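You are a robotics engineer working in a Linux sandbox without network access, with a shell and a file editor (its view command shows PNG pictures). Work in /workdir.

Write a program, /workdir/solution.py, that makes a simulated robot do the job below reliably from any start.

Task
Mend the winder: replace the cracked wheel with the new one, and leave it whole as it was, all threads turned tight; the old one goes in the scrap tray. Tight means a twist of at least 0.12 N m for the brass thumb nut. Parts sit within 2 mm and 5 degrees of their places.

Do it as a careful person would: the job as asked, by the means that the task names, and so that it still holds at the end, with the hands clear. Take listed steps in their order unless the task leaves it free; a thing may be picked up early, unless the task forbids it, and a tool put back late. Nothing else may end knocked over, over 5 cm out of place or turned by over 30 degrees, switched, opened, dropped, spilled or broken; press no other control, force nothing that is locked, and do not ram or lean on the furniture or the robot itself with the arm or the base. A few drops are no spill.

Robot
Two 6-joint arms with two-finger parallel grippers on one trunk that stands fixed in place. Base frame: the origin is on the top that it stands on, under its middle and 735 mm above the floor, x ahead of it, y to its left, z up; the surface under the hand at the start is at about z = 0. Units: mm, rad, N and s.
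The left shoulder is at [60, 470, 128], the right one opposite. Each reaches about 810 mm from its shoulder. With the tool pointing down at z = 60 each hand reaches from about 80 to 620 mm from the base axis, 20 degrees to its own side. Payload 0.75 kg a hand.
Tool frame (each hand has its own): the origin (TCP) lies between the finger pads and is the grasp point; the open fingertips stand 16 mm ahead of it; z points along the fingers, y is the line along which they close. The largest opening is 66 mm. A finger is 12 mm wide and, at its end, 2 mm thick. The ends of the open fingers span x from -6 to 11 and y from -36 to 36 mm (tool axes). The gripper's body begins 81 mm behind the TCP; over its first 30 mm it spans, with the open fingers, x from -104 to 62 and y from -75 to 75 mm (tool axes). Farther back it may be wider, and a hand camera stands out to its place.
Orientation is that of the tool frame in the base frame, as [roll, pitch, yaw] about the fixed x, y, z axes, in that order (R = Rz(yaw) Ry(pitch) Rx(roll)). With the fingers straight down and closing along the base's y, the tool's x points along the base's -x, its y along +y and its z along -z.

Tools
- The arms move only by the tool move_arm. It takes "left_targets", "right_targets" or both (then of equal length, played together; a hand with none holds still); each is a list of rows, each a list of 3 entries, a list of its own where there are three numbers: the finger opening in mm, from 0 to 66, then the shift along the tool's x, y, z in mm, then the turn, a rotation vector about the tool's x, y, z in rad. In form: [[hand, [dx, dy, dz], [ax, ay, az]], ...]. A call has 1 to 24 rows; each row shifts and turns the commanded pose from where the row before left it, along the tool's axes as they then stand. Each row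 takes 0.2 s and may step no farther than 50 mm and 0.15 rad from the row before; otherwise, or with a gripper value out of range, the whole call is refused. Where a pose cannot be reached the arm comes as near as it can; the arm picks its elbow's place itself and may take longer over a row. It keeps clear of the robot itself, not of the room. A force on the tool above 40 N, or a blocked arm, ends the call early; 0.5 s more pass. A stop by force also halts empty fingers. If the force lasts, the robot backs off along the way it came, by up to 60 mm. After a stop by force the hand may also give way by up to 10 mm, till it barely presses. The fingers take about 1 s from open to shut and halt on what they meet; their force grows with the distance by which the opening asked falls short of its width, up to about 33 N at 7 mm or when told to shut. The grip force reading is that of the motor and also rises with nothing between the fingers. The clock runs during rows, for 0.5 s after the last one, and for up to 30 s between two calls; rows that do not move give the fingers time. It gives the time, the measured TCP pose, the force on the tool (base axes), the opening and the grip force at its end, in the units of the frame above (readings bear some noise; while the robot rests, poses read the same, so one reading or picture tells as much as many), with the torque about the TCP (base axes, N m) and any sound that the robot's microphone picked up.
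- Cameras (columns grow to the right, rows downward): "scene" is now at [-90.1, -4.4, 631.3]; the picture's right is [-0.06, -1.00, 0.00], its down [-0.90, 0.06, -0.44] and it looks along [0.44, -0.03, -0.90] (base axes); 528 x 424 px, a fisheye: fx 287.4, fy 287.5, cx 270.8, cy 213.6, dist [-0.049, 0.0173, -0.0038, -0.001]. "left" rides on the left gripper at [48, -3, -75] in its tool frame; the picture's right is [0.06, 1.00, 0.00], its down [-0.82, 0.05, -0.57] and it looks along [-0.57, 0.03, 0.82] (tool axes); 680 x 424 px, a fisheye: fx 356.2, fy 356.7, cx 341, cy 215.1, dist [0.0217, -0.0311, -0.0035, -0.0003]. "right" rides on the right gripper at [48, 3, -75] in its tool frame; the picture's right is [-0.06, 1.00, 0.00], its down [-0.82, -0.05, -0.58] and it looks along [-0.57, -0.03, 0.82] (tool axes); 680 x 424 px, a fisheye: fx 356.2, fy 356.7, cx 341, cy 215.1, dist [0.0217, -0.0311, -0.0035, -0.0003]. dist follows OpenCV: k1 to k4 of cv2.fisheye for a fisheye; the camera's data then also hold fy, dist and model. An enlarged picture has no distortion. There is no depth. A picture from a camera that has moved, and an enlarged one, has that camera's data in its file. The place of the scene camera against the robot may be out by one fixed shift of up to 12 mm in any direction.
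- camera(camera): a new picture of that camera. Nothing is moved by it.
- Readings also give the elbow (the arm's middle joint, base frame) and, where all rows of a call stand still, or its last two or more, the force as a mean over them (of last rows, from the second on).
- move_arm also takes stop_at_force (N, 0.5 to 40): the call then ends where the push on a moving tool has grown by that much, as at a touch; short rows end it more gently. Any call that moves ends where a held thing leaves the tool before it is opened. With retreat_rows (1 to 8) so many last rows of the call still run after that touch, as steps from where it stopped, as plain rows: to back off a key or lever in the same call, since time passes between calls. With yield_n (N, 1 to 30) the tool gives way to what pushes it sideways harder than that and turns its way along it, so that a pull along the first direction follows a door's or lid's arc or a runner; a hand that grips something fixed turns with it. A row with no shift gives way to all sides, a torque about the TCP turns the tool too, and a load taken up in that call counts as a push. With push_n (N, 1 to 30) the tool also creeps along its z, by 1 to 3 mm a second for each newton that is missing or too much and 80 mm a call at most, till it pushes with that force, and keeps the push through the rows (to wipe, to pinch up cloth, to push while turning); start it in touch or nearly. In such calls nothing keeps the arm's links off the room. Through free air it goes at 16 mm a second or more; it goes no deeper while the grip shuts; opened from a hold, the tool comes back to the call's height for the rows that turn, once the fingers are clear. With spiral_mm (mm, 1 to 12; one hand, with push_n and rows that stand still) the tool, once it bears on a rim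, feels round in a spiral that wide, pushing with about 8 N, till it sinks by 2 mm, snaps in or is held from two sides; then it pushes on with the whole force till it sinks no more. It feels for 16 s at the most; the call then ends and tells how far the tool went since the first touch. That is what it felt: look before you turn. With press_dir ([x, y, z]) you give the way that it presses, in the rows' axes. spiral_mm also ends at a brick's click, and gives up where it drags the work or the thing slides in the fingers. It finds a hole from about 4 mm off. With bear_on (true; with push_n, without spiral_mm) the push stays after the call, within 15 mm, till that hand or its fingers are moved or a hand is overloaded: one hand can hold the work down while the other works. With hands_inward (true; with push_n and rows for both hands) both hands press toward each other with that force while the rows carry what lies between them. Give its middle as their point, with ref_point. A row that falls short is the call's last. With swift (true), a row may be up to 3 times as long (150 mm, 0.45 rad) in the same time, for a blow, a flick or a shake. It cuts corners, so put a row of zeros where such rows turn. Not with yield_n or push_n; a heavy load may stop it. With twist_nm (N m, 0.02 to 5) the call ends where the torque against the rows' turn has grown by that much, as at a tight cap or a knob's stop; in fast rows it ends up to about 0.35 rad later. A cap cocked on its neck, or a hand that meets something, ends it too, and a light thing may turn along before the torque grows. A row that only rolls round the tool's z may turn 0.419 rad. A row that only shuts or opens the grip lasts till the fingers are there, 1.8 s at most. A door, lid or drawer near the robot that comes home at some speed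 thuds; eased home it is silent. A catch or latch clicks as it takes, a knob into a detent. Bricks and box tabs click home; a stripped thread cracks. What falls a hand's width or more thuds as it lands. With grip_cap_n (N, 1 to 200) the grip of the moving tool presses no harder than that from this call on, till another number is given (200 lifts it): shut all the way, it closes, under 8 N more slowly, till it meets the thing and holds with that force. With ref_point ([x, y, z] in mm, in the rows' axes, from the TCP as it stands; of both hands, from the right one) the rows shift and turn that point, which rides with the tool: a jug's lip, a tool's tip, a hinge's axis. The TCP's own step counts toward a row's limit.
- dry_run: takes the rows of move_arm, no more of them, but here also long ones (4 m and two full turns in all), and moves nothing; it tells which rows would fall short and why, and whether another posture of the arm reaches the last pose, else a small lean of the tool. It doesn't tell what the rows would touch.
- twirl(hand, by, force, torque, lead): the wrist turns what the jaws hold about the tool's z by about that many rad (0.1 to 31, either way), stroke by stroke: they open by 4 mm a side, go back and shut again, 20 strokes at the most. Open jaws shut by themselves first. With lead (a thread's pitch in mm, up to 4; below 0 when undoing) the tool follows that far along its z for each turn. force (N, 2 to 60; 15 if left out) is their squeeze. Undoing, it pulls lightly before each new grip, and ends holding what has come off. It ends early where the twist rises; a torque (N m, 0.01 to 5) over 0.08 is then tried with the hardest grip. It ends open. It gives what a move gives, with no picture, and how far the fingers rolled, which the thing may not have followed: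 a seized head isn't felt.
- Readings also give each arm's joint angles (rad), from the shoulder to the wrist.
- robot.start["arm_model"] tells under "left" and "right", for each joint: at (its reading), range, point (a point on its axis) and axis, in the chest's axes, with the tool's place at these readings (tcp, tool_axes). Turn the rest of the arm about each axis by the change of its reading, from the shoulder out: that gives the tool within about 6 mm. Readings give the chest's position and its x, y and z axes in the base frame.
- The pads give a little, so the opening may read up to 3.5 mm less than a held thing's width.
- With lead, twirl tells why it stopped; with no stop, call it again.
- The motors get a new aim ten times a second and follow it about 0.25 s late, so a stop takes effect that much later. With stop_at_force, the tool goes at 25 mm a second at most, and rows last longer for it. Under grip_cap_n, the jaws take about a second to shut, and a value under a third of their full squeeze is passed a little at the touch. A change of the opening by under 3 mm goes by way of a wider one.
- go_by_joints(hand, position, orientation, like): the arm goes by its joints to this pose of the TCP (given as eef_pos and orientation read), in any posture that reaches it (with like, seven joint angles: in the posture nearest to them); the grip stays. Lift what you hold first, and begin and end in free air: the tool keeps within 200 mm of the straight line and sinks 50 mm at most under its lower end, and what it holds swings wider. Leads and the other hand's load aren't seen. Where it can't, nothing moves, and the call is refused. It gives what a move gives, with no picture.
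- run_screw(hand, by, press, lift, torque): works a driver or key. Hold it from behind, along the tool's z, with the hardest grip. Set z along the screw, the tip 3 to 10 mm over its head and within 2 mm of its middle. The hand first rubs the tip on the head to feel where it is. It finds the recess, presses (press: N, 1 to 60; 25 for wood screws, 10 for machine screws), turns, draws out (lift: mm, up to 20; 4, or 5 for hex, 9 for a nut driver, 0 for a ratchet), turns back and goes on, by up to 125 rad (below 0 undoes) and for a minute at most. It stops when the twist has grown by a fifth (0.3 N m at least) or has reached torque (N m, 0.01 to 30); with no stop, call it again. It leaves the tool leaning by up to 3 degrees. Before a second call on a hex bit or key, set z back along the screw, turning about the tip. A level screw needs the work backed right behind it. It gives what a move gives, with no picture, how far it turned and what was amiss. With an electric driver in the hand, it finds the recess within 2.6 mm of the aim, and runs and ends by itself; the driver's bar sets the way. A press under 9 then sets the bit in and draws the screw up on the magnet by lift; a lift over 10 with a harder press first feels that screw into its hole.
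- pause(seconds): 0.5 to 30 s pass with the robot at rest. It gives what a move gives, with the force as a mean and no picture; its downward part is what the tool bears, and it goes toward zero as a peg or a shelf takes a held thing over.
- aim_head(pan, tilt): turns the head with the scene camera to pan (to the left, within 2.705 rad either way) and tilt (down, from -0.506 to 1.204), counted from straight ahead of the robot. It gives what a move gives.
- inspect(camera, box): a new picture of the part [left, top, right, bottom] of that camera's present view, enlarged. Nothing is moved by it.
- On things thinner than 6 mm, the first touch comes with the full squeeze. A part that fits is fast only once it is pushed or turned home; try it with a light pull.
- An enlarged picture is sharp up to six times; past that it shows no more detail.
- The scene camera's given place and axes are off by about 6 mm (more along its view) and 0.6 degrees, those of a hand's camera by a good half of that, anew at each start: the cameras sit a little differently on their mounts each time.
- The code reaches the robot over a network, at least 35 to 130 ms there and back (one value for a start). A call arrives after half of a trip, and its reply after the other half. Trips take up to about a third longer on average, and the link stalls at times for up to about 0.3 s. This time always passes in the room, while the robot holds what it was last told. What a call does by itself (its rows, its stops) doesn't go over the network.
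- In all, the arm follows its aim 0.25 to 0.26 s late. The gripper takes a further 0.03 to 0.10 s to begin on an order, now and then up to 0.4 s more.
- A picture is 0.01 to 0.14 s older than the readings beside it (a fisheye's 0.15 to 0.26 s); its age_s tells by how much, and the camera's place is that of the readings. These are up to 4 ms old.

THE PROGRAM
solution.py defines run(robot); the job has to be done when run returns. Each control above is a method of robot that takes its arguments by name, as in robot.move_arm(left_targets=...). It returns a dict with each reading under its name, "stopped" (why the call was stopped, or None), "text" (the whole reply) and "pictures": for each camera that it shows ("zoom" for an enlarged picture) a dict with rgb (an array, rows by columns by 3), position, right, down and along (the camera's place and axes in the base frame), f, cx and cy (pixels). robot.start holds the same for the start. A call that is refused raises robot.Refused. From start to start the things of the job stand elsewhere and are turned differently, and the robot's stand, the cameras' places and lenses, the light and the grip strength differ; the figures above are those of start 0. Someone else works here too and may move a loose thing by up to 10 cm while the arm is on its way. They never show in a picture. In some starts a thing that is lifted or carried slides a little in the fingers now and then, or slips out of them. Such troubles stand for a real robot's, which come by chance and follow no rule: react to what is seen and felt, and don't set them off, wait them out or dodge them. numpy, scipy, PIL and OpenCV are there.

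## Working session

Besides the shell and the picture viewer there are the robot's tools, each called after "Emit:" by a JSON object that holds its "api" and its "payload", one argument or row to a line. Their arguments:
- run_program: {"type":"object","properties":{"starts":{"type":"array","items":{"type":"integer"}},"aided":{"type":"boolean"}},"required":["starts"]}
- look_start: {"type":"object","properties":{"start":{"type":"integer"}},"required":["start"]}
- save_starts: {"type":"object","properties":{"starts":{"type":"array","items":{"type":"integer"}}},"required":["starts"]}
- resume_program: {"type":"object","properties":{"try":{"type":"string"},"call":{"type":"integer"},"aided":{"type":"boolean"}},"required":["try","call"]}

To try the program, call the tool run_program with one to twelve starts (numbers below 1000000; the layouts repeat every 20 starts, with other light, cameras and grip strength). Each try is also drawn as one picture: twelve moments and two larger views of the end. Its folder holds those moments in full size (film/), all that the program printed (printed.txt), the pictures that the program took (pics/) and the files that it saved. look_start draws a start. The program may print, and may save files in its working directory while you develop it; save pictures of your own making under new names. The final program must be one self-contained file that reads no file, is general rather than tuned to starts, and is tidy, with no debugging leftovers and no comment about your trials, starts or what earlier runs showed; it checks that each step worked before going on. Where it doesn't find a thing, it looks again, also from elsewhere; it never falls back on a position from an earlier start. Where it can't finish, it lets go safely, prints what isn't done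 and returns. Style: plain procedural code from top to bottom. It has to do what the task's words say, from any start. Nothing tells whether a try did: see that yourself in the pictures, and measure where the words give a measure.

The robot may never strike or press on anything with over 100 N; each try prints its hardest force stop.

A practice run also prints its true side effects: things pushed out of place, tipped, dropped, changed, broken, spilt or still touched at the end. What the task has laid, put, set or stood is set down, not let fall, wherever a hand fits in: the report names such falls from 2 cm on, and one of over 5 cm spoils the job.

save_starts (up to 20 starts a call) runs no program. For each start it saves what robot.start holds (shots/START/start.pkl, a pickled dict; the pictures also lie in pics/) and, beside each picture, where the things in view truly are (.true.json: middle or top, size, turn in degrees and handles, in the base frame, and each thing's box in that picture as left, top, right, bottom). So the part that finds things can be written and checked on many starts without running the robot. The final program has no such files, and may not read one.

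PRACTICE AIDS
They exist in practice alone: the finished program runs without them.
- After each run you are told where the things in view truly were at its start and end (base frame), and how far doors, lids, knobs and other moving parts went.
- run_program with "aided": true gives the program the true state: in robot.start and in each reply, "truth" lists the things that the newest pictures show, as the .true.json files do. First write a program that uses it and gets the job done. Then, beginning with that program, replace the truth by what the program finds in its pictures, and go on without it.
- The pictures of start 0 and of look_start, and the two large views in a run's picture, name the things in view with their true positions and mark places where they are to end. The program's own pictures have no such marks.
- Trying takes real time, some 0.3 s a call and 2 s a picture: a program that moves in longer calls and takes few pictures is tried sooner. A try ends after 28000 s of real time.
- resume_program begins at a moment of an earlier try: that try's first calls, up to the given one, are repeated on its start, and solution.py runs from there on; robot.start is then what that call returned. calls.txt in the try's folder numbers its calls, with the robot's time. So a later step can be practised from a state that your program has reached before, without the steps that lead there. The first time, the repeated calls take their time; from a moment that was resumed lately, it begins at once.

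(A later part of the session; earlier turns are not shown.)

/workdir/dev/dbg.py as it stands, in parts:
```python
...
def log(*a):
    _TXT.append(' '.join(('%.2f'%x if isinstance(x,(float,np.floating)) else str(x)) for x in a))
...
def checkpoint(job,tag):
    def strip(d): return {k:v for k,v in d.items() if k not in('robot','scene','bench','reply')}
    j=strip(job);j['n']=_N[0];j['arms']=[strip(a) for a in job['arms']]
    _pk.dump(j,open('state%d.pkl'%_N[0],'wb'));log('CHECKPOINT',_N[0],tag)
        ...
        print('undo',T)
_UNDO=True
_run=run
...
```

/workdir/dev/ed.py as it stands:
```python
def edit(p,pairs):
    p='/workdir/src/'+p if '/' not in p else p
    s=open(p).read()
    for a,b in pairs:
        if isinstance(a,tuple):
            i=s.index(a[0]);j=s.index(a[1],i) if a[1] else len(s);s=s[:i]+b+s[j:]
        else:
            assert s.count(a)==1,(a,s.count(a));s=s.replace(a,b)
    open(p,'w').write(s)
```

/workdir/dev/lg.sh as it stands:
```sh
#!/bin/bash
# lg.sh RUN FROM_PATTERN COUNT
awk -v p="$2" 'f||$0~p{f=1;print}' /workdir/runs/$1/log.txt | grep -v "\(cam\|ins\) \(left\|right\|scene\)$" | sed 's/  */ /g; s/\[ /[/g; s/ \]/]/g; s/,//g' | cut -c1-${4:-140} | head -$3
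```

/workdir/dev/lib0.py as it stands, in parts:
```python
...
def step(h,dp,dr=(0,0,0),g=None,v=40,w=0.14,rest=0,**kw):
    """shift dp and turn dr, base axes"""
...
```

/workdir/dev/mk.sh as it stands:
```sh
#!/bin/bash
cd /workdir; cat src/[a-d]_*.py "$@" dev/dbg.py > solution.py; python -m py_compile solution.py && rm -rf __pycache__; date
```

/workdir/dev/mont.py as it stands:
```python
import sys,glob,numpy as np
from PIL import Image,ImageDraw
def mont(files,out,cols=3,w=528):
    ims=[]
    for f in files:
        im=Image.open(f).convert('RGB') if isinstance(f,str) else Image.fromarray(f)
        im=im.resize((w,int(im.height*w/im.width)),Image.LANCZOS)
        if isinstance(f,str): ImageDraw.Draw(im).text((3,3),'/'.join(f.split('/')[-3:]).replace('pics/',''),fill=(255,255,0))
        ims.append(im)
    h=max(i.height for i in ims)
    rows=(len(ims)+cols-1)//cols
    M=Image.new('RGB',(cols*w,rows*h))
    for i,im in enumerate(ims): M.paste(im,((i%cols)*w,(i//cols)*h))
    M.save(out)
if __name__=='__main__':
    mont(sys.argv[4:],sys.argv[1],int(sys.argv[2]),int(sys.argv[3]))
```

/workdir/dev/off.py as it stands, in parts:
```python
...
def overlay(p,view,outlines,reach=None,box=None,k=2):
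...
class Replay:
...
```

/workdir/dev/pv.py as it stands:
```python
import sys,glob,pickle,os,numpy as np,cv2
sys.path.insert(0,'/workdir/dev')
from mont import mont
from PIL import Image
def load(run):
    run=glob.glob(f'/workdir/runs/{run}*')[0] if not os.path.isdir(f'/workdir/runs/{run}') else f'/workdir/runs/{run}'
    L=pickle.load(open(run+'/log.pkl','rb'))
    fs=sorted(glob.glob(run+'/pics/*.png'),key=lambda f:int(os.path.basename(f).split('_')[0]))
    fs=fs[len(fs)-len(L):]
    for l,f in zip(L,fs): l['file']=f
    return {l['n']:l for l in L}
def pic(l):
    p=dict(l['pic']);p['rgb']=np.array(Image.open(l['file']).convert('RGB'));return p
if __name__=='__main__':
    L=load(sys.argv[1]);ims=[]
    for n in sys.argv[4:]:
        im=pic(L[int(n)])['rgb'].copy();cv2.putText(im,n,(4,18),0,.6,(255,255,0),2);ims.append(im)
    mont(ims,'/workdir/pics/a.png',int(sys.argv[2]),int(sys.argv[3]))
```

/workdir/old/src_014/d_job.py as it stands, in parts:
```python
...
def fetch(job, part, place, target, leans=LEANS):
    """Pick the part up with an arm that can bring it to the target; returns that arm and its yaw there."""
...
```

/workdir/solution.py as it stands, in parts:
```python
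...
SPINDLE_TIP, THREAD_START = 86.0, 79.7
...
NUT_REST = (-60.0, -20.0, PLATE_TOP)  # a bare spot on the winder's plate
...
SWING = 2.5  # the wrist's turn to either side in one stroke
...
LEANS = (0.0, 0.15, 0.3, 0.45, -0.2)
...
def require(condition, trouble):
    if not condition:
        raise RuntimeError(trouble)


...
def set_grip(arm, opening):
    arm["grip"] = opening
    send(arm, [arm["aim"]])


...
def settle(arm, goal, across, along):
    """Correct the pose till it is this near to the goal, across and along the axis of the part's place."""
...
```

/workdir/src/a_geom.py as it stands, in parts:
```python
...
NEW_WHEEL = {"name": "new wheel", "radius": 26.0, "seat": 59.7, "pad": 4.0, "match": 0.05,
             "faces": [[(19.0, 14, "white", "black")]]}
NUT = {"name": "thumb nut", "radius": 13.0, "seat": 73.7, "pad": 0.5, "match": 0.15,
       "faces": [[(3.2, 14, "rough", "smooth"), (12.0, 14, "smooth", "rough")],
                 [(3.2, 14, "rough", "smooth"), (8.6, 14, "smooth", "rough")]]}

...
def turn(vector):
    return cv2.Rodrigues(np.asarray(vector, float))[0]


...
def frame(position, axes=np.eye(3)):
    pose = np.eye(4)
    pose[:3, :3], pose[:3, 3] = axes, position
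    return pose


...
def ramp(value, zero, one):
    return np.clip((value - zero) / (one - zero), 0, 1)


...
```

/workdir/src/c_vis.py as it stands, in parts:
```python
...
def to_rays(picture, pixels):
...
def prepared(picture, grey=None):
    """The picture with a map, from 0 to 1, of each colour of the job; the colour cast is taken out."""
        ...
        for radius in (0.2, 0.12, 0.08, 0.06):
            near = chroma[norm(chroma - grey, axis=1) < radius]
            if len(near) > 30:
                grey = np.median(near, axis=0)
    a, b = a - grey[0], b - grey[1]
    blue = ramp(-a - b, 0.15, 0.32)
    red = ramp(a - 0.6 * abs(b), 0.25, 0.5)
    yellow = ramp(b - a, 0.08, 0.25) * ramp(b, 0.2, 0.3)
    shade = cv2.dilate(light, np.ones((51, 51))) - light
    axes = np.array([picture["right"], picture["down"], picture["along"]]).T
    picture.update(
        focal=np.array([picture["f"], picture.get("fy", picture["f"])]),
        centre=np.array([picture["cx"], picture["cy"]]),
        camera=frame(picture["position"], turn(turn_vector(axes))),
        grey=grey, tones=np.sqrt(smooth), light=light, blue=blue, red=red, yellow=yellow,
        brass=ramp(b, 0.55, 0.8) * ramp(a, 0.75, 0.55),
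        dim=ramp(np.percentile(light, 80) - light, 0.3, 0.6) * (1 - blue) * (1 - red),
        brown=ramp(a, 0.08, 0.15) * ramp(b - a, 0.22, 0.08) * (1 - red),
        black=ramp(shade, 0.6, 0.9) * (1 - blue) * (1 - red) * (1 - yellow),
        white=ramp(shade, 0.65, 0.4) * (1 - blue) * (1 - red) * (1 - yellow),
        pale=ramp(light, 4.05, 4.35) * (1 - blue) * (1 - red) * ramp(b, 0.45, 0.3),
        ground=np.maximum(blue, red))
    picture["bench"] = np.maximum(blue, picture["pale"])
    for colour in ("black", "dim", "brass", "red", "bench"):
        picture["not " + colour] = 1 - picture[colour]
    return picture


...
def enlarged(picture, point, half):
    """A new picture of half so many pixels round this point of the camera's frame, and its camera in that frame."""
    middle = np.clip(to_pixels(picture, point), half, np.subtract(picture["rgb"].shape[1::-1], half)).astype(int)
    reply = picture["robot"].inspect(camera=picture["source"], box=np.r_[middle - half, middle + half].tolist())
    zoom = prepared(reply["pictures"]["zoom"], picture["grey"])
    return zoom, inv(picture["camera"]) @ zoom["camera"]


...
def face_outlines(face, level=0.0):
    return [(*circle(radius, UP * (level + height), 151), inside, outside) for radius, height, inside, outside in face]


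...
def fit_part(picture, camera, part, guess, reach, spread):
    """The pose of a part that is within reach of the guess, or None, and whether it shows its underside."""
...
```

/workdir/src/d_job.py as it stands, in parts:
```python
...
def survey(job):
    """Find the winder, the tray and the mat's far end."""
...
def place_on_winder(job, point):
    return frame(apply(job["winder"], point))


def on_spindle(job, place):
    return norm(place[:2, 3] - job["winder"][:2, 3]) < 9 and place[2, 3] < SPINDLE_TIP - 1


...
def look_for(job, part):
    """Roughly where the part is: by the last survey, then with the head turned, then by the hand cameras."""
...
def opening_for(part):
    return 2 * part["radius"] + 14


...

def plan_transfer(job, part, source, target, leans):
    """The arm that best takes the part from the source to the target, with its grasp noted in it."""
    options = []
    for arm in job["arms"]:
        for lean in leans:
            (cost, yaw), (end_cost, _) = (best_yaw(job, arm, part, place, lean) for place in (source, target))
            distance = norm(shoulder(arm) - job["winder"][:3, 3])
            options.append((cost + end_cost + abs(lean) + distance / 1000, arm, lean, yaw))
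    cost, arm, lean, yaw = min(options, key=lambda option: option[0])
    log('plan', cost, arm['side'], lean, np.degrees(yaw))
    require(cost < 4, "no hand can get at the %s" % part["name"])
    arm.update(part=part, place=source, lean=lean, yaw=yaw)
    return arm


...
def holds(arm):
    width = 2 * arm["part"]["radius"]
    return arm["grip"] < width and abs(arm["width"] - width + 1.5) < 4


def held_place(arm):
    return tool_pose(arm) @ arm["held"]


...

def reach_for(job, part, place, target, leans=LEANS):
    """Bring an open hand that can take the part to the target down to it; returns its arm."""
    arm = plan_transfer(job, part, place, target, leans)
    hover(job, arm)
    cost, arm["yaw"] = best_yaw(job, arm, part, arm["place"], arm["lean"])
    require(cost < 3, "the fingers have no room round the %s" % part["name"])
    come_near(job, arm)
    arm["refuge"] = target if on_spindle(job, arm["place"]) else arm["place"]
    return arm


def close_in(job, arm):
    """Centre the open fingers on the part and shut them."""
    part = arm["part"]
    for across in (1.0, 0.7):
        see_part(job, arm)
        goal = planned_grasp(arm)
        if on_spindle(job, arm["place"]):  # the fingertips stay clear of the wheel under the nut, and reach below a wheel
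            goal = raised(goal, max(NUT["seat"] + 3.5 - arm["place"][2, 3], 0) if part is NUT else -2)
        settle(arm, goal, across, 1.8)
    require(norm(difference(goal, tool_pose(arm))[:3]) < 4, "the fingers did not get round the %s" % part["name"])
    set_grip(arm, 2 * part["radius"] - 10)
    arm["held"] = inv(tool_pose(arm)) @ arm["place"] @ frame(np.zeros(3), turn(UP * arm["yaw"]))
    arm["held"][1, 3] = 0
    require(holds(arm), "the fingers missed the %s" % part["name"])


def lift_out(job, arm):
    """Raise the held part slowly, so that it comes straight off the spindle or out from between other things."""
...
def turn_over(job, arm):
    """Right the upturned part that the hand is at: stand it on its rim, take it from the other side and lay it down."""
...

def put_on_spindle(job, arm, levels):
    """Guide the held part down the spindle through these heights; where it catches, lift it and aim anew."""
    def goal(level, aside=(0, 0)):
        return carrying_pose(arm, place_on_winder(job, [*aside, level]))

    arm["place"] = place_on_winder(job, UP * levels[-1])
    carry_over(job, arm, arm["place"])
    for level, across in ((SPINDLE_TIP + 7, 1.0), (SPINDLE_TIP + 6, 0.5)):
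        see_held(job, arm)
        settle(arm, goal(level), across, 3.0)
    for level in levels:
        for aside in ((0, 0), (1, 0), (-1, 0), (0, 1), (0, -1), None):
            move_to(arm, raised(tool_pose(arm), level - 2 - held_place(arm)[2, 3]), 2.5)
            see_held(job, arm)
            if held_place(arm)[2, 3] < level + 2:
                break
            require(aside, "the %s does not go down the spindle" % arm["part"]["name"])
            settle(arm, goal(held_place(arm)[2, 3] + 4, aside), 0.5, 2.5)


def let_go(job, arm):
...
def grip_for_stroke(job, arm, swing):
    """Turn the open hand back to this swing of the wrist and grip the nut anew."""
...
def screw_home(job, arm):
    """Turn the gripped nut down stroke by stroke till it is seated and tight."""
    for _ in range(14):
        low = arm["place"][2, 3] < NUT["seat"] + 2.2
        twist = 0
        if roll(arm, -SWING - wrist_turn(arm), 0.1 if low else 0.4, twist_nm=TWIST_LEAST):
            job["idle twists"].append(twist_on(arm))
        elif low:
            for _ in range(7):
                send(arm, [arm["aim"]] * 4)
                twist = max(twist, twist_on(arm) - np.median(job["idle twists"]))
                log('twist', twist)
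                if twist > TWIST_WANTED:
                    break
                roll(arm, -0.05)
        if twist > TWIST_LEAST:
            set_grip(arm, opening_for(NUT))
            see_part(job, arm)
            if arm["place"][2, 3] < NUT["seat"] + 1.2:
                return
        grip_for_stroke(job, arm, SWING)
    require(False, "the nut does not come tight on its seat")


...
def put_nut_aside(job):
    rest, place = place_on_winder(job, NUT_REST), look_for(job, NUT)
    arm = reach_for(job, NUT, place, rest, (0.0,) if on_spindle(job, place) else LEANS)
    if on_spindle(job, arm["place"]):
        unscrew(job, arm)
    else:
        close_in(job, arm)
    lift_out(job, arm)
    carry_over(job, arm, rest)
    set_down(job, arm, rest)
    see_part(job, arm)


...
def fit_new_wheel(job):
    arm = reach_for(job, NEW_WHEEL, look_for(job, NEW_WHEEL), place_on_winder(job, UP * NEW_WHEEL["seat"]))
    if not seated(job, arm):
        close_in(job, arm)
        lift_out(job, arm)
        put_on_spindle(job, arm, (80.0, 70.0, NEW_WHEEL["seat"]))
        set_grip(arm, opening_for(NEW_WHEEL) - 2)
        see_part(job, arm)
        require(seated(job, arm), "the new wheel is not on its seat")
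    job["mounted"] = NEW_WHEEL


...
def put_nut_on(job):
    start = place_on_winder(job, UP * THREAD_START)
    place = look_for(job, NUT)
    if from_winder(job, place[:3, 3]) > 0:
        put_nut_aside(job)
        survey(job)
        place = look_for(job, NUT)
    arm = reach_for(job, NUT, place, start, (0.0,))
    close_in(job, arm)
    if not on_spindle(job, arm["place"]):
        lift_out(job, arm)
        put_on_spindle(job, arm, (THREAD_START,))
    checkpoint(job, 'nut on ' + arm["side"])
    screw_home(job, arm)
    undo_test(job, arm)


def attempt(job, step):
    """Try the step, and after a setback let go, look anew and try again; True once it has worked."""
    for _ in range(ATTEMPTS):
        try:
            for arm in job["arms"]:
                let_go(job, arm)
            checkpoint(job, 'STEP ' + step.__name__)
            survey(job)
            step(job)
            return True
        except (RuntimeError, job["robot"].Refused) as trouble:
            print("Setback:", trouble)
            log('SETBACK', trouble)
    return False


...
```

```bash
cd /workdir && cat > dev/ev.sh <<'E'
#!/bin/bash
# ev.sh RUN FROM TO [extra grep] : key events
awk -v p="$2" -v q="$3" '$0~p{f=1} f&&q!=""&&$0~q{print;exit} f' /workdir/runs/$1/log.txt | grep "STEP\|SETB\|plan\|turning\|search\|tray \|held thing\|passed\|${4:-XXX}" | sed 's/  */ /g; s/,//g; s/\[ /[/g; s/ \]/]/g' | cut -c1-${5:-110}
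E
chmod +x dev/ev.sh; dev/ev.sh 016_start5 turning "STEP" "new(\|^see\|^held"; dev/ev.sh 016_start5 FLIP "" "brass(\|^see\|^held"; dev/ev.sh 016_start16 FLIP "" "brass(\|^see\|^held" | tail -12
```

```text
turning 0.18 left [220. 180. 6.] 212.37 150
plan 0.54 left 0.00 133.75
see new [0.88 1.] [-184.57 89.49 6.71] [0.61 -0.17]
see new [0.89 1.] [-184.62 89.64 6.63] [0.29 -0.01]
see new [0.82 1.] [-185.21 89.64 5.93] [0.21 0.03]
see new [0.82 1.] [-184.77 89.95 6.66] [0.06 0.15]
 #38 cam left new(316 189 21 76 1)
held [0.75 1.] [4.11 -0.02 17.43] [0.28 0.32] at [-187.02 89.74 14.28]
 #42 cam left new(231 185 52 64 1)
held [0.66 1.] [4.12 -0.03 17.43] [0.27 0.33] at [-203.33 5.53 44.9]
 #44 cam left new(228 186 36 64 0)
held [0.64 1.] [4.12 -0.02 17.42] [0.26 0.29] at [-205.42 3.08 29.29]
 #57 cam left new(229 185 13 64 0)
see new [0.87 1.] [-202.55 4.21 6.47] [-0.11 0.77]
see new [0.83 1.] [-203.02 4.18 5.66] [-0.18 1.06]
see new [0.81 1.] [-203.68 4.34 5.85] [-0.16 0.76]
see new [0.77 1.] [-204.1 4.3 5.71] [-0.1 0.62]
 #68 cam left new(229 186 22 64 0)
held [0.78 1.] [0.53 0.08 18.18] [31.51 0.18] at [-205.75 4.05 14.38]
 #70 cam left new(229 185 32 64 0)
held [0.76 1.] [0.55 0.05 18.19] [31.41 0.32] at [-204.26 4.64 24.82]
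 #72 cam left new(232 188 58 126 92)
held [0.62 0.83] [0.56 0.04 18.21] [31.2 0.34] at [-208.63 14.24 56.51]
 #84 cam left new(230 185 32 122 90)
see new! [0.32 0.72] [-200.82 0.43 30.43] [48.32 30.77]
see new! [0.37 0.69] [-201.34 -0.54 30.15] [48.47 30.52]
see new! [0.51 0.68] [-201.42 -0.91 30.5] [48.06 31.15]
see new [0.63 0.5]
see new [0.64 0.44]
SETBACK the new wheel is not where it was expected
CHECKPOINT 92 STEP put_nut_aside
search thumb nut 0.53 [228. 36. 58.]
plan 0.53 left 0.00 113.58
see thu [0.86 0.93 0.51] [-58.6 -21.27 55.59] [0.28 -0.34]
see thu [0.91 0.94 0.5] [-58.14 -21.36 55.53] [0.29 -0.]
turning 0.48 left [280. 120. 6.] 180.39 210
plan 0.54 left 0.00 113.50
see thu [0.91 0.95 0.5] [-58.07 -21.35 55.44] [0.38 0.35]
see thu [0.92 0.95 0.5] [-57.97 -21.21 55.6] [0.06 0.13]
see thu [0.91 0.97 0.5] [-57.98 -21.35 55.82] [-0.11 -0.13]
see thu [0.89 0.98 0.5] [-57.93 -21.57 56.19] [0.02 0.01]
 #263 cam left brass(233 44 67 -29 1)
held [0.88 0.97 0.48] [-0.12 0.31 16.36] [0.01 -0.31] at [-59.29 -21.55 61.11]
 #268 cam left brass(283 126 107 -18 1)
held [0.94 0.99 0.5] [-0.12 0.33 16.53] [-0.22 -0.15] at [-130.56 42.53 100.55]
 #271 cam left brass(287 125 37 -17 1)
held [0.94 1. 0.36] [0. 0.35 16.69] [-0.23 -0.23] at [-129.38 46.47 31.19]
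 #285 cam left brass(286 126 13 -17 0)
see thu [0.9 0.9 0.5] [-129.02 44.56 7.66] [0.36 0.84]
 #288 cam left brass(351 95 13 -15 0)
see thu [0.93 0.15 0.23]
see thu [0. 0.]
see thu [0.96 0.98 0.5] [-135.07 -49.47 9.02] [0.26 -0.62]
see thu [0.96 0.99 0.51] [-135.09 -49.29 9.11] [0.07 -0.66]
 #311 cam left brass(323 211 21 -70 0)
held [0.96 1. 0.5] [-3.18 0.23 17.66] [32.32 -0.35] at [-136.2 -50.67 16.66]
 #314 cam left brass(322 211 31 -71 0)
held [0.96 1. 0.5] [-3.22 0.23 17.52] [32.27 -0.49] at [-135.77 -51.58 26.88]
 #317 cam left brass(328 211 52 -65 80)
 #318 ins left brass(328 212 52 -65 80)
held [0.51 0.95 0.5] [-2.99 0.38 17.73] [31.78 -0.47] at [-141.65 -40.34 52.63]
 #330 cam left brass(321 208 19 -69 90)
see thu [0.67 0.51 0.53]
see thu [0.69 0.54 0.56]
```

```bash
cd /workdir && python - <<'E'
import sys;sys.path.insert(0,'dev')
from pv import *
ims=[]
for run,ns in(('016_start5',(72,84,90)),('016_start16',(318,330,331))):
    L=load(run)
    for n in ns:
        n=min(L,key=lambda k:abs(k-n));im=pic(L[n])['rgb'].copy()
        if im.shape[1]==680 and im.shape[0]==424: im=np.ascontiguousarray(im[:,128:552])
        cv2.putText(im,str(n),(4,18),0,.6,(255,255,0),2);ims.append(im)
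mont(ims,'pics/a.png',3,420)
E
dev/lg.sh 016_start5 "#71 " 26 125;  dev/ev.sh 016_start16 turning "STEP" "new(\|^see\|^held" | tail -14
```

```text
 #71 96.50 19r g42 [10.9 20.1 -10.7] L [222.7 197.8 62.5] F [0.9 4.4 0.9] Tz -0.04 w 50.20 27.30 
 #72 cam left new(232 188 58 126 92)
held [0.62 0.83] [0.56 0.04 18.21] [31.2 0.34] at [-208.63 14.24 56.51]
 #73 98.40 5r g42 [13.5 2. 6.6] L [221.2 195.2 49.6] F [0.7 -1.9 1.2] Tz 0.06 w 50.20 26.90 
 #74 99.80 4r g42 [5.6 0.8 3.1] L [220.6 194.8 43.0] F [0.0 0.1 1.6] Tz 0.07 w 50.20 27.10 
 #75 100.90 2r g42 [2.3 0.9 1.7] L [220.1 195.0 41.2] F [0.2 -1.5 1.2] Tz 0.03 w 50.20 27.50 
 #76 102.10 3r g42 [3. 0.4 2.9] L [220.0 195.4 37.1] F [0.7 -0.5 2.3] Tz 0.04 w 50.20 27.10 
 #77 103.20 2r g42 [2.2 -0.6 1.3] L [220.0 195.4 36.9] F [-1.4 1.9 9.7] Tz -0.06 w 50.20 27.50 
 #78 104.20 1r g62 [0. 0. 0.] L [219.6 195.1 33.6] F [0.3 1.2 1.4] Tz 0.00 w 62.20 0.10 
 #79 106.70 9r g62 [-2.4 0.1 -35.9] L [198.4 183.0 49.0] F [0.5 0.7 -2.0] Tz -0.05 w 62.20 0.10 
 #80 109.30 10r g62 [-65.3 -0.8 -46.5] L [196.0 181.8 127.3] F [0.1 0.4 -3.6] Tz 0.02 w 62.20 0.10 
 #81 114.20 21r g62 [-23.6 12.1 7.7] L [222.4 191.3 139.9] F [-3.4 3.6 -1.8] Tz 0.09 w 62.20 0.10 
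 #82 119.00 21r g66 [18.7 58.1 -31.9] L [291.6 216.1 140.4] F [-4.7 1.8 0.7] Tz 0.09 w 66.00 0.00 
 #83 121.00 7r g66 [43.7 -3.2 25.9] L [294.2 217.4 93.3] F [0.2 -1.2 1.6] Tz 0.05 w 66.00 0.00 
 #84 cam left new(230 185 32 122 90)
see new! [0.32 0.72] [-200.82 0.43 30.43] [48.32 30.77]
 #85 122.70 4r g66 [-3.5 0.8 24.3] L [278.2 208.6 76.3] F [4.9 -1.7 -2.0] Tz 0.00 w 66.00 0.00 
see new! [0.37 0.69] [-201.34 -0.54 30.15] [48.47 30.52]
 #87 124.90 7r g66 [5.2 -1.3 33.6] L [258.1 193.5 59.2] F [0.2 0.1 1.6] Tz 0.06 w 66.00 0.20 
see new! [0.51 0.68] [-201.42 -0.91 30.5] [48.06 31.15]
 #89 126.90 5r g66 [-4.8 -0.6 12.8] L [245.1 186.3 51.2] F [4.5 -1.3 -3.0] Tz -0.03 w 66.00 0.00 
 #90 127.70 1r g66 [4.4 -0.7 0.1] L [245.7 186.9 49.3] F [1.9 -0.7 -1.2] Tz 0.00 w 66.00 0.00 
see new [0.63 0.5]
see new [0.64 0.44]
SETBACK the new wheel is not where it was expected
CHECKPOINT 92 STEP put_nut_aside
held [0.71 0.95] [2.06 0.09 21.14] [29.97 -0.55] at [-136.18 -122.92 53.16]
 #85 cam left new(244 210 32 -56 90)
see new! [0.51 0.87] [-125.17 -130.91 32.92] [47.3 32.34]
see new! [0.53 0.75] [-123.74 -131.8 32.61] [47.54 31.98]
see new! [0.71 0.7] [-123.38 -133.39 31.26] [50.89 26.23]
see new! [0.81 0.8] [-123.94 -131.66 32.55] [47.36 32.25]
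 #98 cam left new(242 211 40 -56 90)
held [0.7 0.85] [1.01 -0. 18.65] [32.39 0.11] at [-124.4 -133.33 41.]
 #100 cam left new(244 210 49 -56 90)
held [0.67 0.83] [1.02 0. 18.65] [32.37 0.1] at [-123.84 -131.61 49.56]
 #102 cam left new(247 215 41 -44 179)
held [0.8 1.] [1.05 -0. 18.51] [32.34 0.03] at [-133.86 -126.16 34.67]
 #114 cam scene new(242 209 13 -44 180)
CHECKPOINT 115 STEP put_nut_aside
```

View /workdir/pics/a.png

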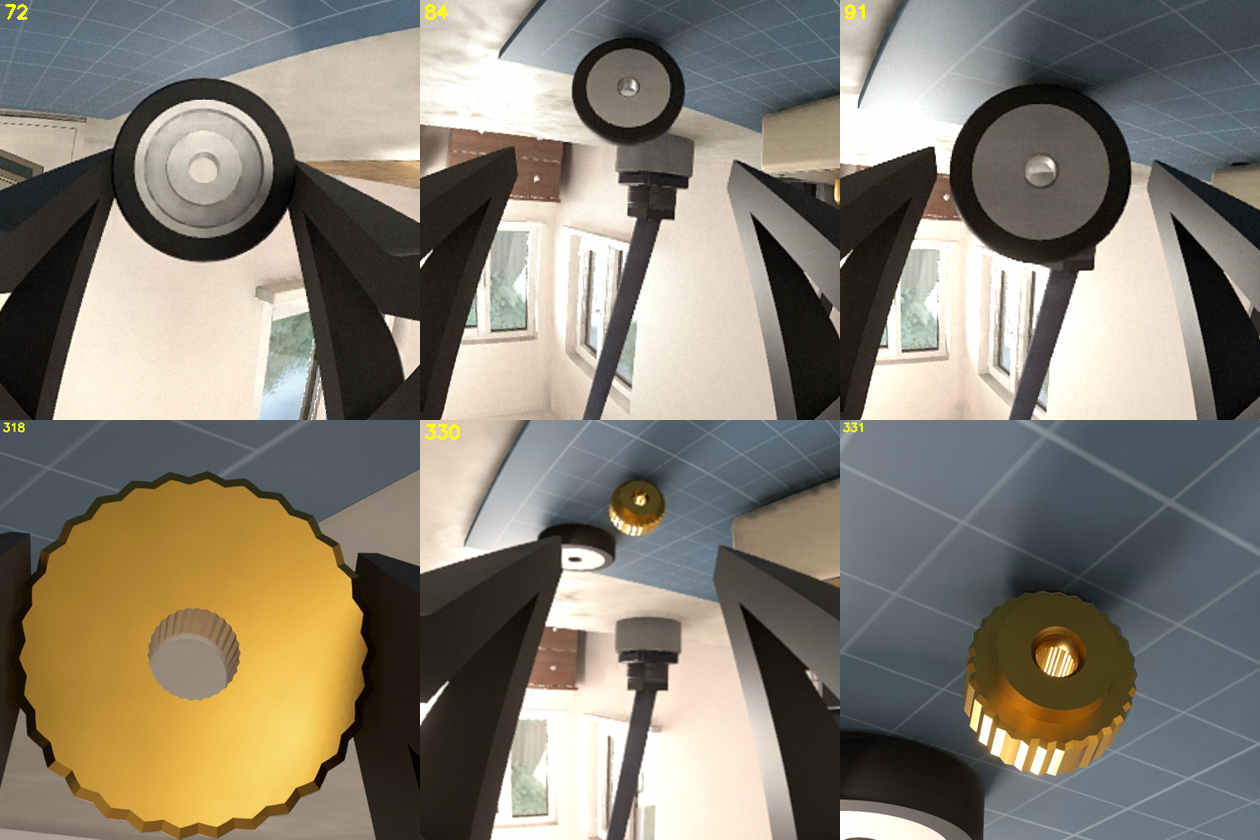

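```bash
cd /workdir && python - <<'E'
import sys;sys.path.insert(0,'dev')
from ed import edit
edit('c_vis.py',[
('''    shade = cv2.dilate(light, np.ones((51, 51))) - light
''','''    colourless, around = (1 - blue) * (1 - red) * (1 - yellow), np.ones((51, 51))
'''),
(('        black=ramp(','        pale=ramp('),'''        black=ramp(cv2.dilate(light, around) - light, 0.6, 0.9) * colourless,
        white=ramp(light - cv2.erode(light, around), 0.6, 0.9) * colourless,
''')])
E
python /tmp/t6.py | sed 's/  */ /g' | awk -F'|' '{split($4,a," ");printf "%s ", a[1]}'; echo
cat > /tmp/t11.py <<'E'
import sys;sys.path.insert(0,'/workdir/dev')
from off import *
L=load('016_start5')
for n in(72,84,86,88,91,92):
    p=dict(prepared(pic(L[n])),source='left')
    d={72:97,84:165,86:140,88:112}.get(n,98);px={84:(336,88),86:(336,110),88:(336,150)}.get(n,(331,170))
    r=to_rays(p,px);g=frame(r*(d+7),np.diag([1,-1,-1.]))
    P,u=fit_part(p,np.eye(4),NEW_WHEEL,g,20,[15,15,15,.15,.15,1e-3]);print(n,np.array(p['part fit']),u)
L=load('016_start16');ims=[]
for a,b,c in((3.2,8.6,0),(4,8,0),(4,8,12),(4.2,8,12),(3.8,8,12),(4,8.5,12),(4,7.5,12)):
    NUT['faces'][1]=[(a,14,'rough','smooth'),(b,14,'smooth','rough')]+([(c,10,'smooth','rough')] if c else [])
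    s=''
    for n in(330,332):
        p=dict(prepared(pic(L[n])),source='left',robot=Replay(L[n+1]))
        r=to_rays(p,(347,88));g=frame(r*(165+7),turn([0.17,0,0])@np.diag([1,-1,-1.]))
        P,u=fit_part(p,np.eye(4),NUT,g,20,[15,15,15,.15,.15,1e-3]);s+=' %s %s'%(np.array(p['part fit']),None if P is None else (norm(P[:3,3]).round(1),P[:3,2]))
    print(a,b,c,s)
    if (a,b)==(4,8) and P is not None:
        z,lens=enlarged(p,r,61);ims.append(overlay(z,inv(lens)@P,face_outlines(NUT['faces'][1]),12,box=170,k=2))
mont(ims,'/workdir/pics/a.png',2,500)
E
python /tmp/t11.py
```

```text
0.34/0.13 0.39/0.09 0.43/0.06 0.64/0.05 0.46/0.03 0.47/0.03 0.28/0.09 0.23/0.16 0.36/0.13 0.47/0.09 0.40/0.07 0.41/0.06 0.42/0.06 0.43/0.06 0.28/0.09 0.29/0.07 0.29/0.07 0.29/0.07 0.23/0.16 0.20/0.15 0.20/0.15 0.20/0.15 0.42/0.05 0.44/0.04 0.41/0.05 0.42/0.04 0.34/0.08 0.32/0.04 0.30/0.04 0.32/0.05 0.27/0.17 0.23/0.16 0.24/0.16 0.23/0.16 
72 [0.37 1.  ] False
84 [0.74 1.  ] True
86 [0.31 1.  ] True
88 [0.4 1. ] True
91 [0.33 1.  ] True
92 [0.33 1.  ] True
3.2 8.6 0  [0.58 0.5  0.49] None [0.59 0.54 0.53] None
4 8 0  [0.58 0.5  0.69] (np.float64(157.1), array([ 0.13, -0.13, -0.98])) [0.59 0.54 0.63] (np.float64(158.5), array([ 0.11, -0.11, -0.99]))
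4 8 12  [0.58 0.5  0.63] (np.float64(171.6), array([ 0.14, -0.17, -0.98])) [0.59 0.54 0.62] (np.float64(171.4), array([ 0.14, -0.17, -0.98]))
4.2 8 12  [0.58 0.5  0.62] (np.float64(173.6), array([ 0.14, -0.16, -0.98])) [0.59 0.54 0.61] (np.float64(173.3), array([ 0.14, -0.16, -0.98]))
3.8 8 12  [0.58 0.5  0.68] (np.float64(161.3), array([ 0.13, -0.08, -0.99])) [0.59 0.54 0.61] (np.float64(168.1), array([ 0.13, -0.18, -0.97]))
4 8.5 12  [0.58 0.5  0.86] (np.float64(171.0), array([ 0.13, -0.16, -0.98])) [0.59 0.54 0.86] (np.float64(170.1), array([ 0.13, -0.16, -0.98]))
4 7.5 12  [0.58 0.5  0.62] (np.float64(171.8), array([ 0.14, -0.17, -0.98])) [0.59 0.54 0.62] (np.float64(171.7), array([ 0.14, -0.17, -0.98]))
```

View /workdir/pics/a.png

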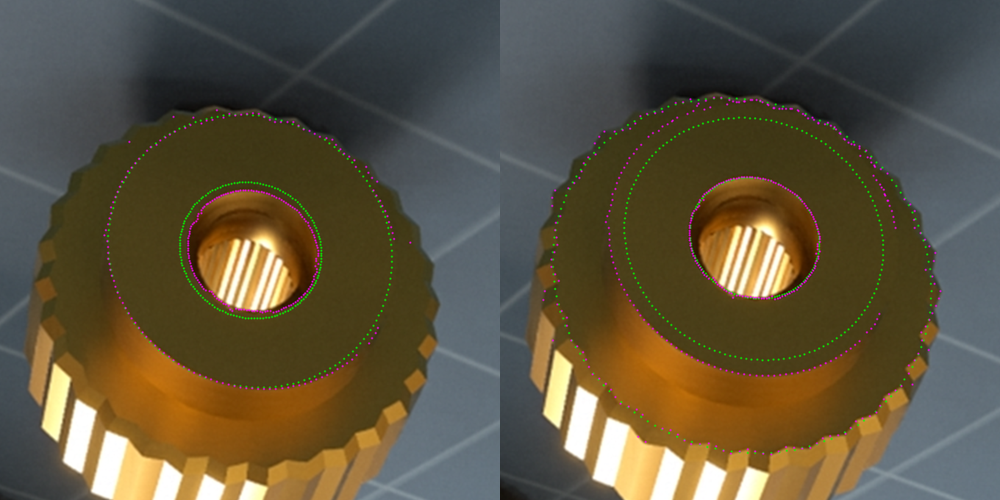

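```bash
cd /workdir && python - <<'E'
import sys;sys.path.insert(0,'dev')
from ed import edit
edit('c_vis.py',[
('''        white=ramp(light - cv2.erode(light, around), 0.6, 0.9) * colourless,
''','''        white=ramp(cv2.dilate(light, around) - light, 0.65, 0.4) * colourless,
        lighter=ramp(light - cv2.erode(light, around), 0.5, 0.8) * colourless,
''')])
edit('a_geom.py',[('"white", "black"','"lighter", "black"'),
('[(3.2, 14, "rough", "smooth"), (8.6, 14, "smooth", "rough")]','[(4.0, 14, "rough", "smooth"), (8.9, 14, "smooth", "rough"), (12.0, 10, "smooth", "rough")]')])
E
sed -i 's/^for a,b,c in(.*/for a,b,c in((4,8.8,12),(4,8.9,12),(4,9,12),(4.1,9,12.1)):/; s/^mont.*//' /tmp/t11.py; python /tmp/t11.py
```

```text
72 [0.28 1.  ] False
84 [0.28 1.  ] True
86 [0.15 1.  ] True
88 [0.24 1.  ] True
91 [0.23 1.  ] True
92 [0.22 1.  ] True
4 8.8 12  [0.58 0.5  0.92] (np.float64(170.8), array([ 0.14, -0.16, -0.98])) [0.59 0.54 0.92] (np.float64(170.4), array([ 0.14, -0.16, -0.98]))
4 8.9 12  [0.58 0.5  0.92] (np.float64(171.3), array([ 0.14, -0.16, -0.98])) [0.59 0.54 0.91] (np.float64(171.1), array([ 0.14, -0.16, -0.98]))
4 9 12  [0.58 0.5  0.92] (np.float64(172.1), array([ 0.14, -0.16, -0.98])) [0.59 0.54 0.91] (np.float64(171.8), array([ 0.14, -0.16, -0.98]))
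4.1 9 12.1  [0.58 0.5  0.92] (np.float64(173.2), array([ 0.14, -0.16, -0.98])) [0.59 0.54 0.91] (np.float64(172.9), array([ 0.14, -0.16, -0.98]))
```

```bash
cd /workdir && python - <<'E'
import sys;sys.path.insert(0,'dev')
from ed import edit
edit('d_job.py',[
('def plan_transfer(job, part, source, target, leans):','def plan_transfer(job, part, source, target):'),
('        for lean in leans:','        for lean in (0.0,) if part is NUT and on_spindle(job, source) else LEANS:'),
('def reach_for(job, part, place, target, leans=LEANS):','def reach_for(job, part, place, target):'),
('plan_transfer(job, part, place, target, leans)','plan_transfer(job, part, place, target)'),
('''def put_on_spindle(''','''def fetch(job, part, target):
    """Find the part, see that it lies right side up, and bring a hand down to it; returns its arm."""
    arm = reach_for(job, part, look_for(job, part), target)
    if arm["upturned"]:
        turn_over(job, arm)
        arm = reach_for(job, part, look_for(job, part), target)
    require(not arm["upturned"], "the %s still lies upside down" % part["name"])
    return arm


def put_on_spindle('''),
('''            settle(arm, goal(held_place(arm)[2, 3] + 4, aside), 0.5, 2.5)
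''','''            settle(arm, goal(held_place(arm)[2, 3] + 4, aside), 0.5, 2.5)
    set_grip(arm, opening_for(arm["part"]) - 2)
'''),
('''    for _ in range(14):
        low =''','''    for _ in range(14):
        grip_for_stroke(job, arm, SWING)
        low ='''),
('''                return
        grip_for_stroke(job, arm, SWING)
''','''                return
'''),
('"""Turn the gripped nut down','"""Turn the nut down'),
(('    rest, place = place_on_winder','    if on_spindle(job, arm["place"]):\n        unscrew'),'''    rest = place_on_winder(job, NUT_REST)
    arm = fetch(job, NUT, rest)
'''),
('reach_for(job, NEW_WHEEL, look_for(job, NEW_WHEEL), place_on','fetch(job, NEW_WHEEL, place_on'),
(('    place = look_for(job, NUT)\n    if from_winder',"    checkpoint(job, 'nut on"),'''    arm = fetch(job, NUT, start)
    if not on_spindle(job, arm["place"]):
        close_in(job, arm)
        lift_out(job, arm)
        put_on_spindle(job, arm, (THREAD_START,))
        if arm["lean"]:
            survey(job)
            arm = fetch(job, NUT, start)
'''),
])
E
cat > dev/y2.py <<'E'

_send=send;_DROPS={};_RNG=np.random.default_rng();_STEP=[None]
def send(arm,aims,**o):
    if arm["part"] and holds(arm) and norm((aims[-1]-arm["aim"])[:2,3])>35 and arm["lean"]>-.5 and _DROPS.get(_STEP[0],0)<2:
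        _DROPS[_STEP[0]]=_DROPS.get(_STEP[0],0)+1
        k=_RNG.integers(1,max(len(aims)-2,2));_send(arm,aims[:k]);arm["grip"]=opening_for(arm["part"])-8;_send(arm,aims[k:k+3]);_send(arm,[arm["aim"]]*4)
        arm["robot"].camera(camera="scene")
        log('DROPPED',arm["part"]["name"]);require(False,"test drop")
    return _send(arm,aims,**o)
_attempt=attempt
def attempt(job,step):
    _STEP[0]=step;r=_attempt(job,step)
    if not r: print('FAILED',step.__name__)
    return True
def screw_home(job,arm): pass
def undo_test(job,arm): pass
E
sed -i 's/^_UNDO=True/_UNDO=False/' dev/dbg.py; dev/mk.sh dev/y2.py; sed -i 's/^            print("Setback:", trouble)/            pass/' solution.py; grep -h "^tray" runs/015*/log.txt
```

```text
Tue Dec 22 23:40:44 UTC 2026
tray 0.28 [ 4. -2.  0.]
tray 0.24 [ 0. 12.  0.]
tray 0.25 [ 0. -4.  0.]
```

Emit:
{"api": "run_program", "payload": {
  "starts": [3,4,6,9,11,12,13,18],
  "aided": true
}}

```text
start 3: the program ran to its end; ended at 401 s after 387 calls; force stops 0; side effects: none; picture: runs/017_start3/film.png
truly, at the start (base frame, mm): bench winder middle [186.0, 9.0, 51.0], turned -71.0 degrees; new wheel middle [171.0, 191.0, 13.0], turned 50.0 degrees; brass thumb nut middle [177.0, 11.0, 81.0], turned -71.0 degrees; cracked wheel middle [177.0, 11.0, 66.0], turned -71.0 degrees; scrap top [209.0, -172.0, 10.0], turned -90.0 degrees; winder leaflet middle [474.0, -80.0, 133.0], turned -86.0 degrees; scrap tray middle [209.0, -172.0, 18.0], turned -90.0 degrees; winder project board middle [205.0, 3.0, 3.0], turned -90.0 degrees
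truly, at the end (base frame, mm): bench winder middle [186.0, 9.0, 51.0], turned -71.0 degrees; new wheel middle [175.0, 76.0, 77.0], turned 54.0 degrees; brass thumb nut middle [137.0, 63.0, 62.0], turned 0.0 degrees; cracked wheel middle [171.0, -39.0, 77.0], turned -64.0 degrees; scrap top [209.0, -172.0, 10.0], turned -90.0 degrees; scrap tray middle [209.0, -172.0, 18.0], turned -90.0 degrees; winder leaflet middle [474.0, -80.0, 133.0], turned -86.0 degrees; winder project board middle [205.0, 3.0, 3.0], turned -90.0 degrees
FAILED scrap_old_wheel
FAILED fit_new_wheel
FAILED put_nut_on

start 4: the program ran to its end; ended at 762 s after 642 calls; force stops 0; side effects: sw wheel worn was dropped, not set down; picture: runs/017_start4/film.png
truly, at the start (base frame, mm): bench winder middle [303.0, 17.0, 51.0], turned -56.0 degrees; new wheel middle [361.0, 215.0, 13.0], turned -109.0 degrees; brass thumb nut middle [294.0, 16.0, 81.0], turned -56.0 degrees; cracked wheel middle [294.0, 16.0, 66.0], turned -56.0 degrees; scrap top [302.0, -182.0, 10.0], turned -91.0 degrees; scrap tray middle [302.0, -182.0, 18.0], turned -91.0 degrees; winder project board middle [299.0, -7.0, 3.0], turned -91.0 degrees; winder leaflet middle [559.0, 7.0, 133.0], turned -89.0 degrees
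truly, at the end (base frame, mm): bench winder middle [303.0, 17.0, 51.0], turned -56.0 degrees; new wheel middle [305.0, 36.0, 81.0], turned -42.0 degrees; brass thumb nut middle [284.0, -88.0, 19.0], turned -7.0 degrees; cracked wheel middle [290.0, -124.0, 28.0], turned 21.0 degrees; scrap top [302.0, -183.0, 10.0], turned -91.0 degrees; scrap tray middle [302.0, -183.0, 18.0], turned -91.0 degrees; winder project board middle [299.0, -7.0, 3.0], turned -91.0 degrees
FAILED put_nut_aside
FAILED scrap_old_wheel
FAILED fit_new_wheel
FAILED put_nut_on

start 6: the program ran to its end; ended at 633 s after 558 calls; force stops 1, the hardest at 40 N; side effects: sw wheel worn was dropped, not set down; picture: runs/017_start6/film.png
truly, at the start (base frame, mm): bench winder middle [285.0, -11.0, 51.0], turned -65.0 degrees; new wheel middle [303.0, 169.0, 13.0], turned 129.0 degrees; brass thumb nut middle [276.0, -10.0, 81.0], turned -65.0 degrees; cracked wheel middle [276.0, -10.0, 66.0], turned -65.0 degrees; scrap top [270.0, -216.0, 10.0], turned -84.0 degrees; scrap tray middle [270.0, -216.0, 18.0], turned -84.0 degrees; winder project board middle [247.0, -43.0, 3.0], turned -84.0 degrees; winder leaflet middle [534.0, -98.0, 133.0], turned -88.0 degrees
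truly, at the end (base frame, mm): bench winder middle [285.0, -3.0, 51.0], turned -62.0 degrees; new wheel middle [295.0, 28.0, 62.0], turned 110.0 degrees; brass thumb nut middle [275.0, -2.0, 87.0], turned 13.0 degrees; cracked wheel middle [271.0, -223.0, 17.0], turned 44.0 degrees; scrap top [270.0, -216.0, 10.0], turned -84.0 degrees; scrap tray middle [270.0, -216.0, 18.0], turned -84.0 degrees; winder project board middle [247.0, -43.0, 3.0], turned -84.0 degrees; winder leaflet middle [534.0, -98.0, 133.0], turned -88.0 degrees
FAILED fit_new_wheel

start 9: the program ran to its end; ended at 1137 s after 926 calls; force stops 0; side effects: none; picture: runs/017_start9/film.png
truly, at the start (base frame, mm): bench winder middle [211.0, 60.0, 51.0], turned -90.0 degrees; new wheel middle [334.0, -22.0, 13.0], turned -105.0 degrees; brass thumb nut middle [203.0, 65.0, 81.0], turned -90.0 degrees; cracked wheel middle [203.0, 65.0, 66.0], turned -90.0 degrees; scrap top [268.0, -125.0, 10.0], turned -87.0 degrees; scrap tray middle [268.0, -125.0, 18.0], turned -87.0 degrees; winder project board middle [255.0, 49.0, 3.0], turned -87.0 degrees; winder leaflet middle [538.0, 26.0, 133.0], turned -91.0 degrees
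truly, at the end (base frame, mm): bench winder middle [210.0, 60.0, 51.0], turned -90.0 degrees; new wheel middle [202.0, 65.0, 74.0], turned -52.0 degrees; brass thumb nut middle [137.0, 136.0, 13.0], turned -12.0 degrees; cracked wheel middle [238.0, 47.0, 62.0], turned -67.0 degrees; scrap top [268.0, -125.0, 10.0], turned -87.0 degrees; scrap tray middle [268.0, -125.0, 18.0], turned -87.0 degrees; winder project board middle [255.0, 49.0, 3.0], turned -87.0 degrees; winder leaflet middle [538.0, 26.0, 133.0], turned -91.0 degrees
FAILED scrap_old_wheel
FAILED fit_new_wheel
FAILED put_nut_on

start 11: the program ran to its end; ended at 826 s after 674 calls; force stops 0; side effects: none; picture: runs/017_start11/film.png
truly, at the start (base frame, mm): bench winder middle [274.0, 69.0, 51.0], turned -108.0 degrees; new wheel middle [353.0, 243.0, 13.0], turned 169.0 degrees; brass thumb nut middle [268.0, 76.0, 81.0], turned -108.0 degrees; cracked wheel middle [268.0, 76.0, 66.0], turned -108.0 degrees; scrap top [317.0, -108.0, 10.0], turned -89.0 degrees; scrap tray middle [317.0, -108.0, 18.0], turned -89.0 degrees; winder project board middle [308.0, 67.0, 3.0], turned -89.0 degrees; winder leaflet middle [589.0, 82.0, 133.0], turned -93.0 degrees
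truly, at the end (base frame, mm): bench winder middle [274.0, 69.0, 51.0], turned -108.0 degrees; new wheel middle [268.0, 76.0, 66.0], turned 178.0 degrees; brass thumb nut middle [267.0, 139.0, 62.0], turned -68.0 degrees; cracked wheel middle [299.0, 26.0, 68.0], turned -109.0 degrees; scrap top [317.0, -108.0, 10.0], turned -89.0 degrees; winder project board middle [308.0, 67.0, 3.0], turned -89.0 degrees; scrap tray middle [317.0, -108.0, 18.0], turned -89.0 degrees; winder leaflet middle [589.0, 82.0, 133.0], turned -93.0 degrees
FAILED scrap_old_wheel
FAILED put_nut_on

start 12: the program ran to its end; ended at 715 s after 626 calls; force stops 0; side effects: none; picture: runs/017_start12/film.png
truly, at the start (base frame, mm): bench winder middle [242.0, -60.0, 51.0], turned -117.0 degrees; new wheel middle [227.0, 151.0, 13.0], turned -155.0 degrees; brass thumb nut middle [238.0, -52.0, 81.0], turned -117.0 degrees; cracked wheel middle [238.0, -52.0, 66.0], turned -117.0 degrees; scrap top [267.0, -256.0, 10.0], turned -87.0 degrees; scrap tray middle [267.0, -256.0, 18.0], turned -87.0 degrees; winder leaflet middle [529.0, -83.0, 133.0], turned -87.0 degrees; winder project board middle [253.0, -82.0, 3.0], turned -87.0 degrees
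truly, at the end (base frame, mm): bench winder middle [242.0, -60.0, 51.0], turned -117.0 degrees; new wheel middle [237.0, -52.0, 66.0], turned -117.0 degrees; brass thumb nut middle [237.0, -52.0, 87.0], turned 63.0 degrees; cracked wheel middle [266.0, -258.0, 17.0], turned -40.0 degrees; scrap top [267.0, -256.0, 10.0], turned -87.0 degrees; scrap tray middle [267.0, -256.0, 18.0], turned -87.0 degrees; winder project board middle [253.0, -82.0, 3.0], turned -87.0 degrees; winder leaflet middle [529.0, -83.0, 133.0], turned -87.0 degrees; folded pink t-shirt middle [140.0, 695.0, 31.0], turned -89.0 degrees

start 13: the program ran to its end; ended at 964 s after 793 calls; force stops 0; side effects: none; picture: runs/017_start13/film.png
truly, at the start (base frame, mm): bench winder middle [234.0, 28.0, 51.0], turned -106.0 degrees; new wheel middle [302.0, 176.0, 13.0], turned -48.0 degrees; brass thumb nut middle [228.0, 35.0, 81.0], turned -106.0 degrees; cracked wheel middle [228.0, 35.0, 66.0], turned -106.0 degrees; scrap top [235.0, -135.0, 10.0], turned -92.0 degrees; winder leaflet middle [511.0, -39.0, 133.0], turned -91.0 degrees; scrap tray middle [235.0, -135.0, 18.0], turned -92.0 degrees; winder project board middle [236.0, 40.0, 3.0], turned -92.0 degrees
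truly, at the end (base frame, mm): bench winder middle [232.0, 31.0, 51.0], turned -105.0 degrees; new wheel middle [226.0, 38.0, 66.0], turned -154.0 degrees; brass thumb nut middle [226.0, 38.0, 87.0], turned 125.0 degrees; cracked wheel middle [205.0, -77.0, 32.0], turned -2.0 degrees; scrap top [235.0, -135.0, 10.0], turned -92.0 degrees; scrap tray middle [235.0, -135.0, 18.0], turned -92.0 degrees; winder project board middle [236.0, 40.0, 3.0], turned -92.0 degrees; winder leaflet middle [511.0, -39.0, 133.0], turned -91.0 degrees
FAILED scrap_old_wheel

start 18: the program ran to its end; ended at 780 s after 679 calls; force stops 1, the hardest at 40 N; side effects: none; picture: runs/017_start18/film.png
truly, at the start (base frame, mm): bench winder middle [211.0, -48.0, 51.0], turned -75.0 degrees; new wheel middle [168.0, 180.0, 13.0], turned -147.0 degrees; brass thumb nut middle [202.0, -45.0, 81.0], turned -75.0 degrees; cracked wheel middle [202.0, -45.0, 66.0], turned -75.0 degrees; scrap top [264.0, -206.0, 10.0], turned -88.0 degrees; winder leaflet middle [530.0, -64.0, 133.0], turned -93.0 degrees; winder project board middle [252.0, -31.0, 3.0], turned -88.0 degrees; scrap tray middle [264.0, -206.0, 18.0], turned -88.0 degrees
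truly, at the end (base frame, mm): bench winder middle [210.0, -48.0, 51.0], turned -75.0 degrees; new wheel middle [197.0, -74.0, 81.0], turned 43.0 degrees; brass thumb nut middle [201.0, -46.0, 87.0], turned 32.0 degrees; cracked wheel middle [110.0, -82.0, 12.0], turned 21.0 degrees; scrap top [264.0, -206.0, 10.0], turned -88.0 degrees; scrap tray middle [264.0, -206.0, 18.0], turned -88.0 degrees; winder project board middle [252.0, -31.0, 3.0], turned -88.0 degrees; winder leaflet middle [530.0, -64.0, 133.0], turned -93.0 degrees
FAILED scrap_old_wheel
FAILED fit_new_wheel
```

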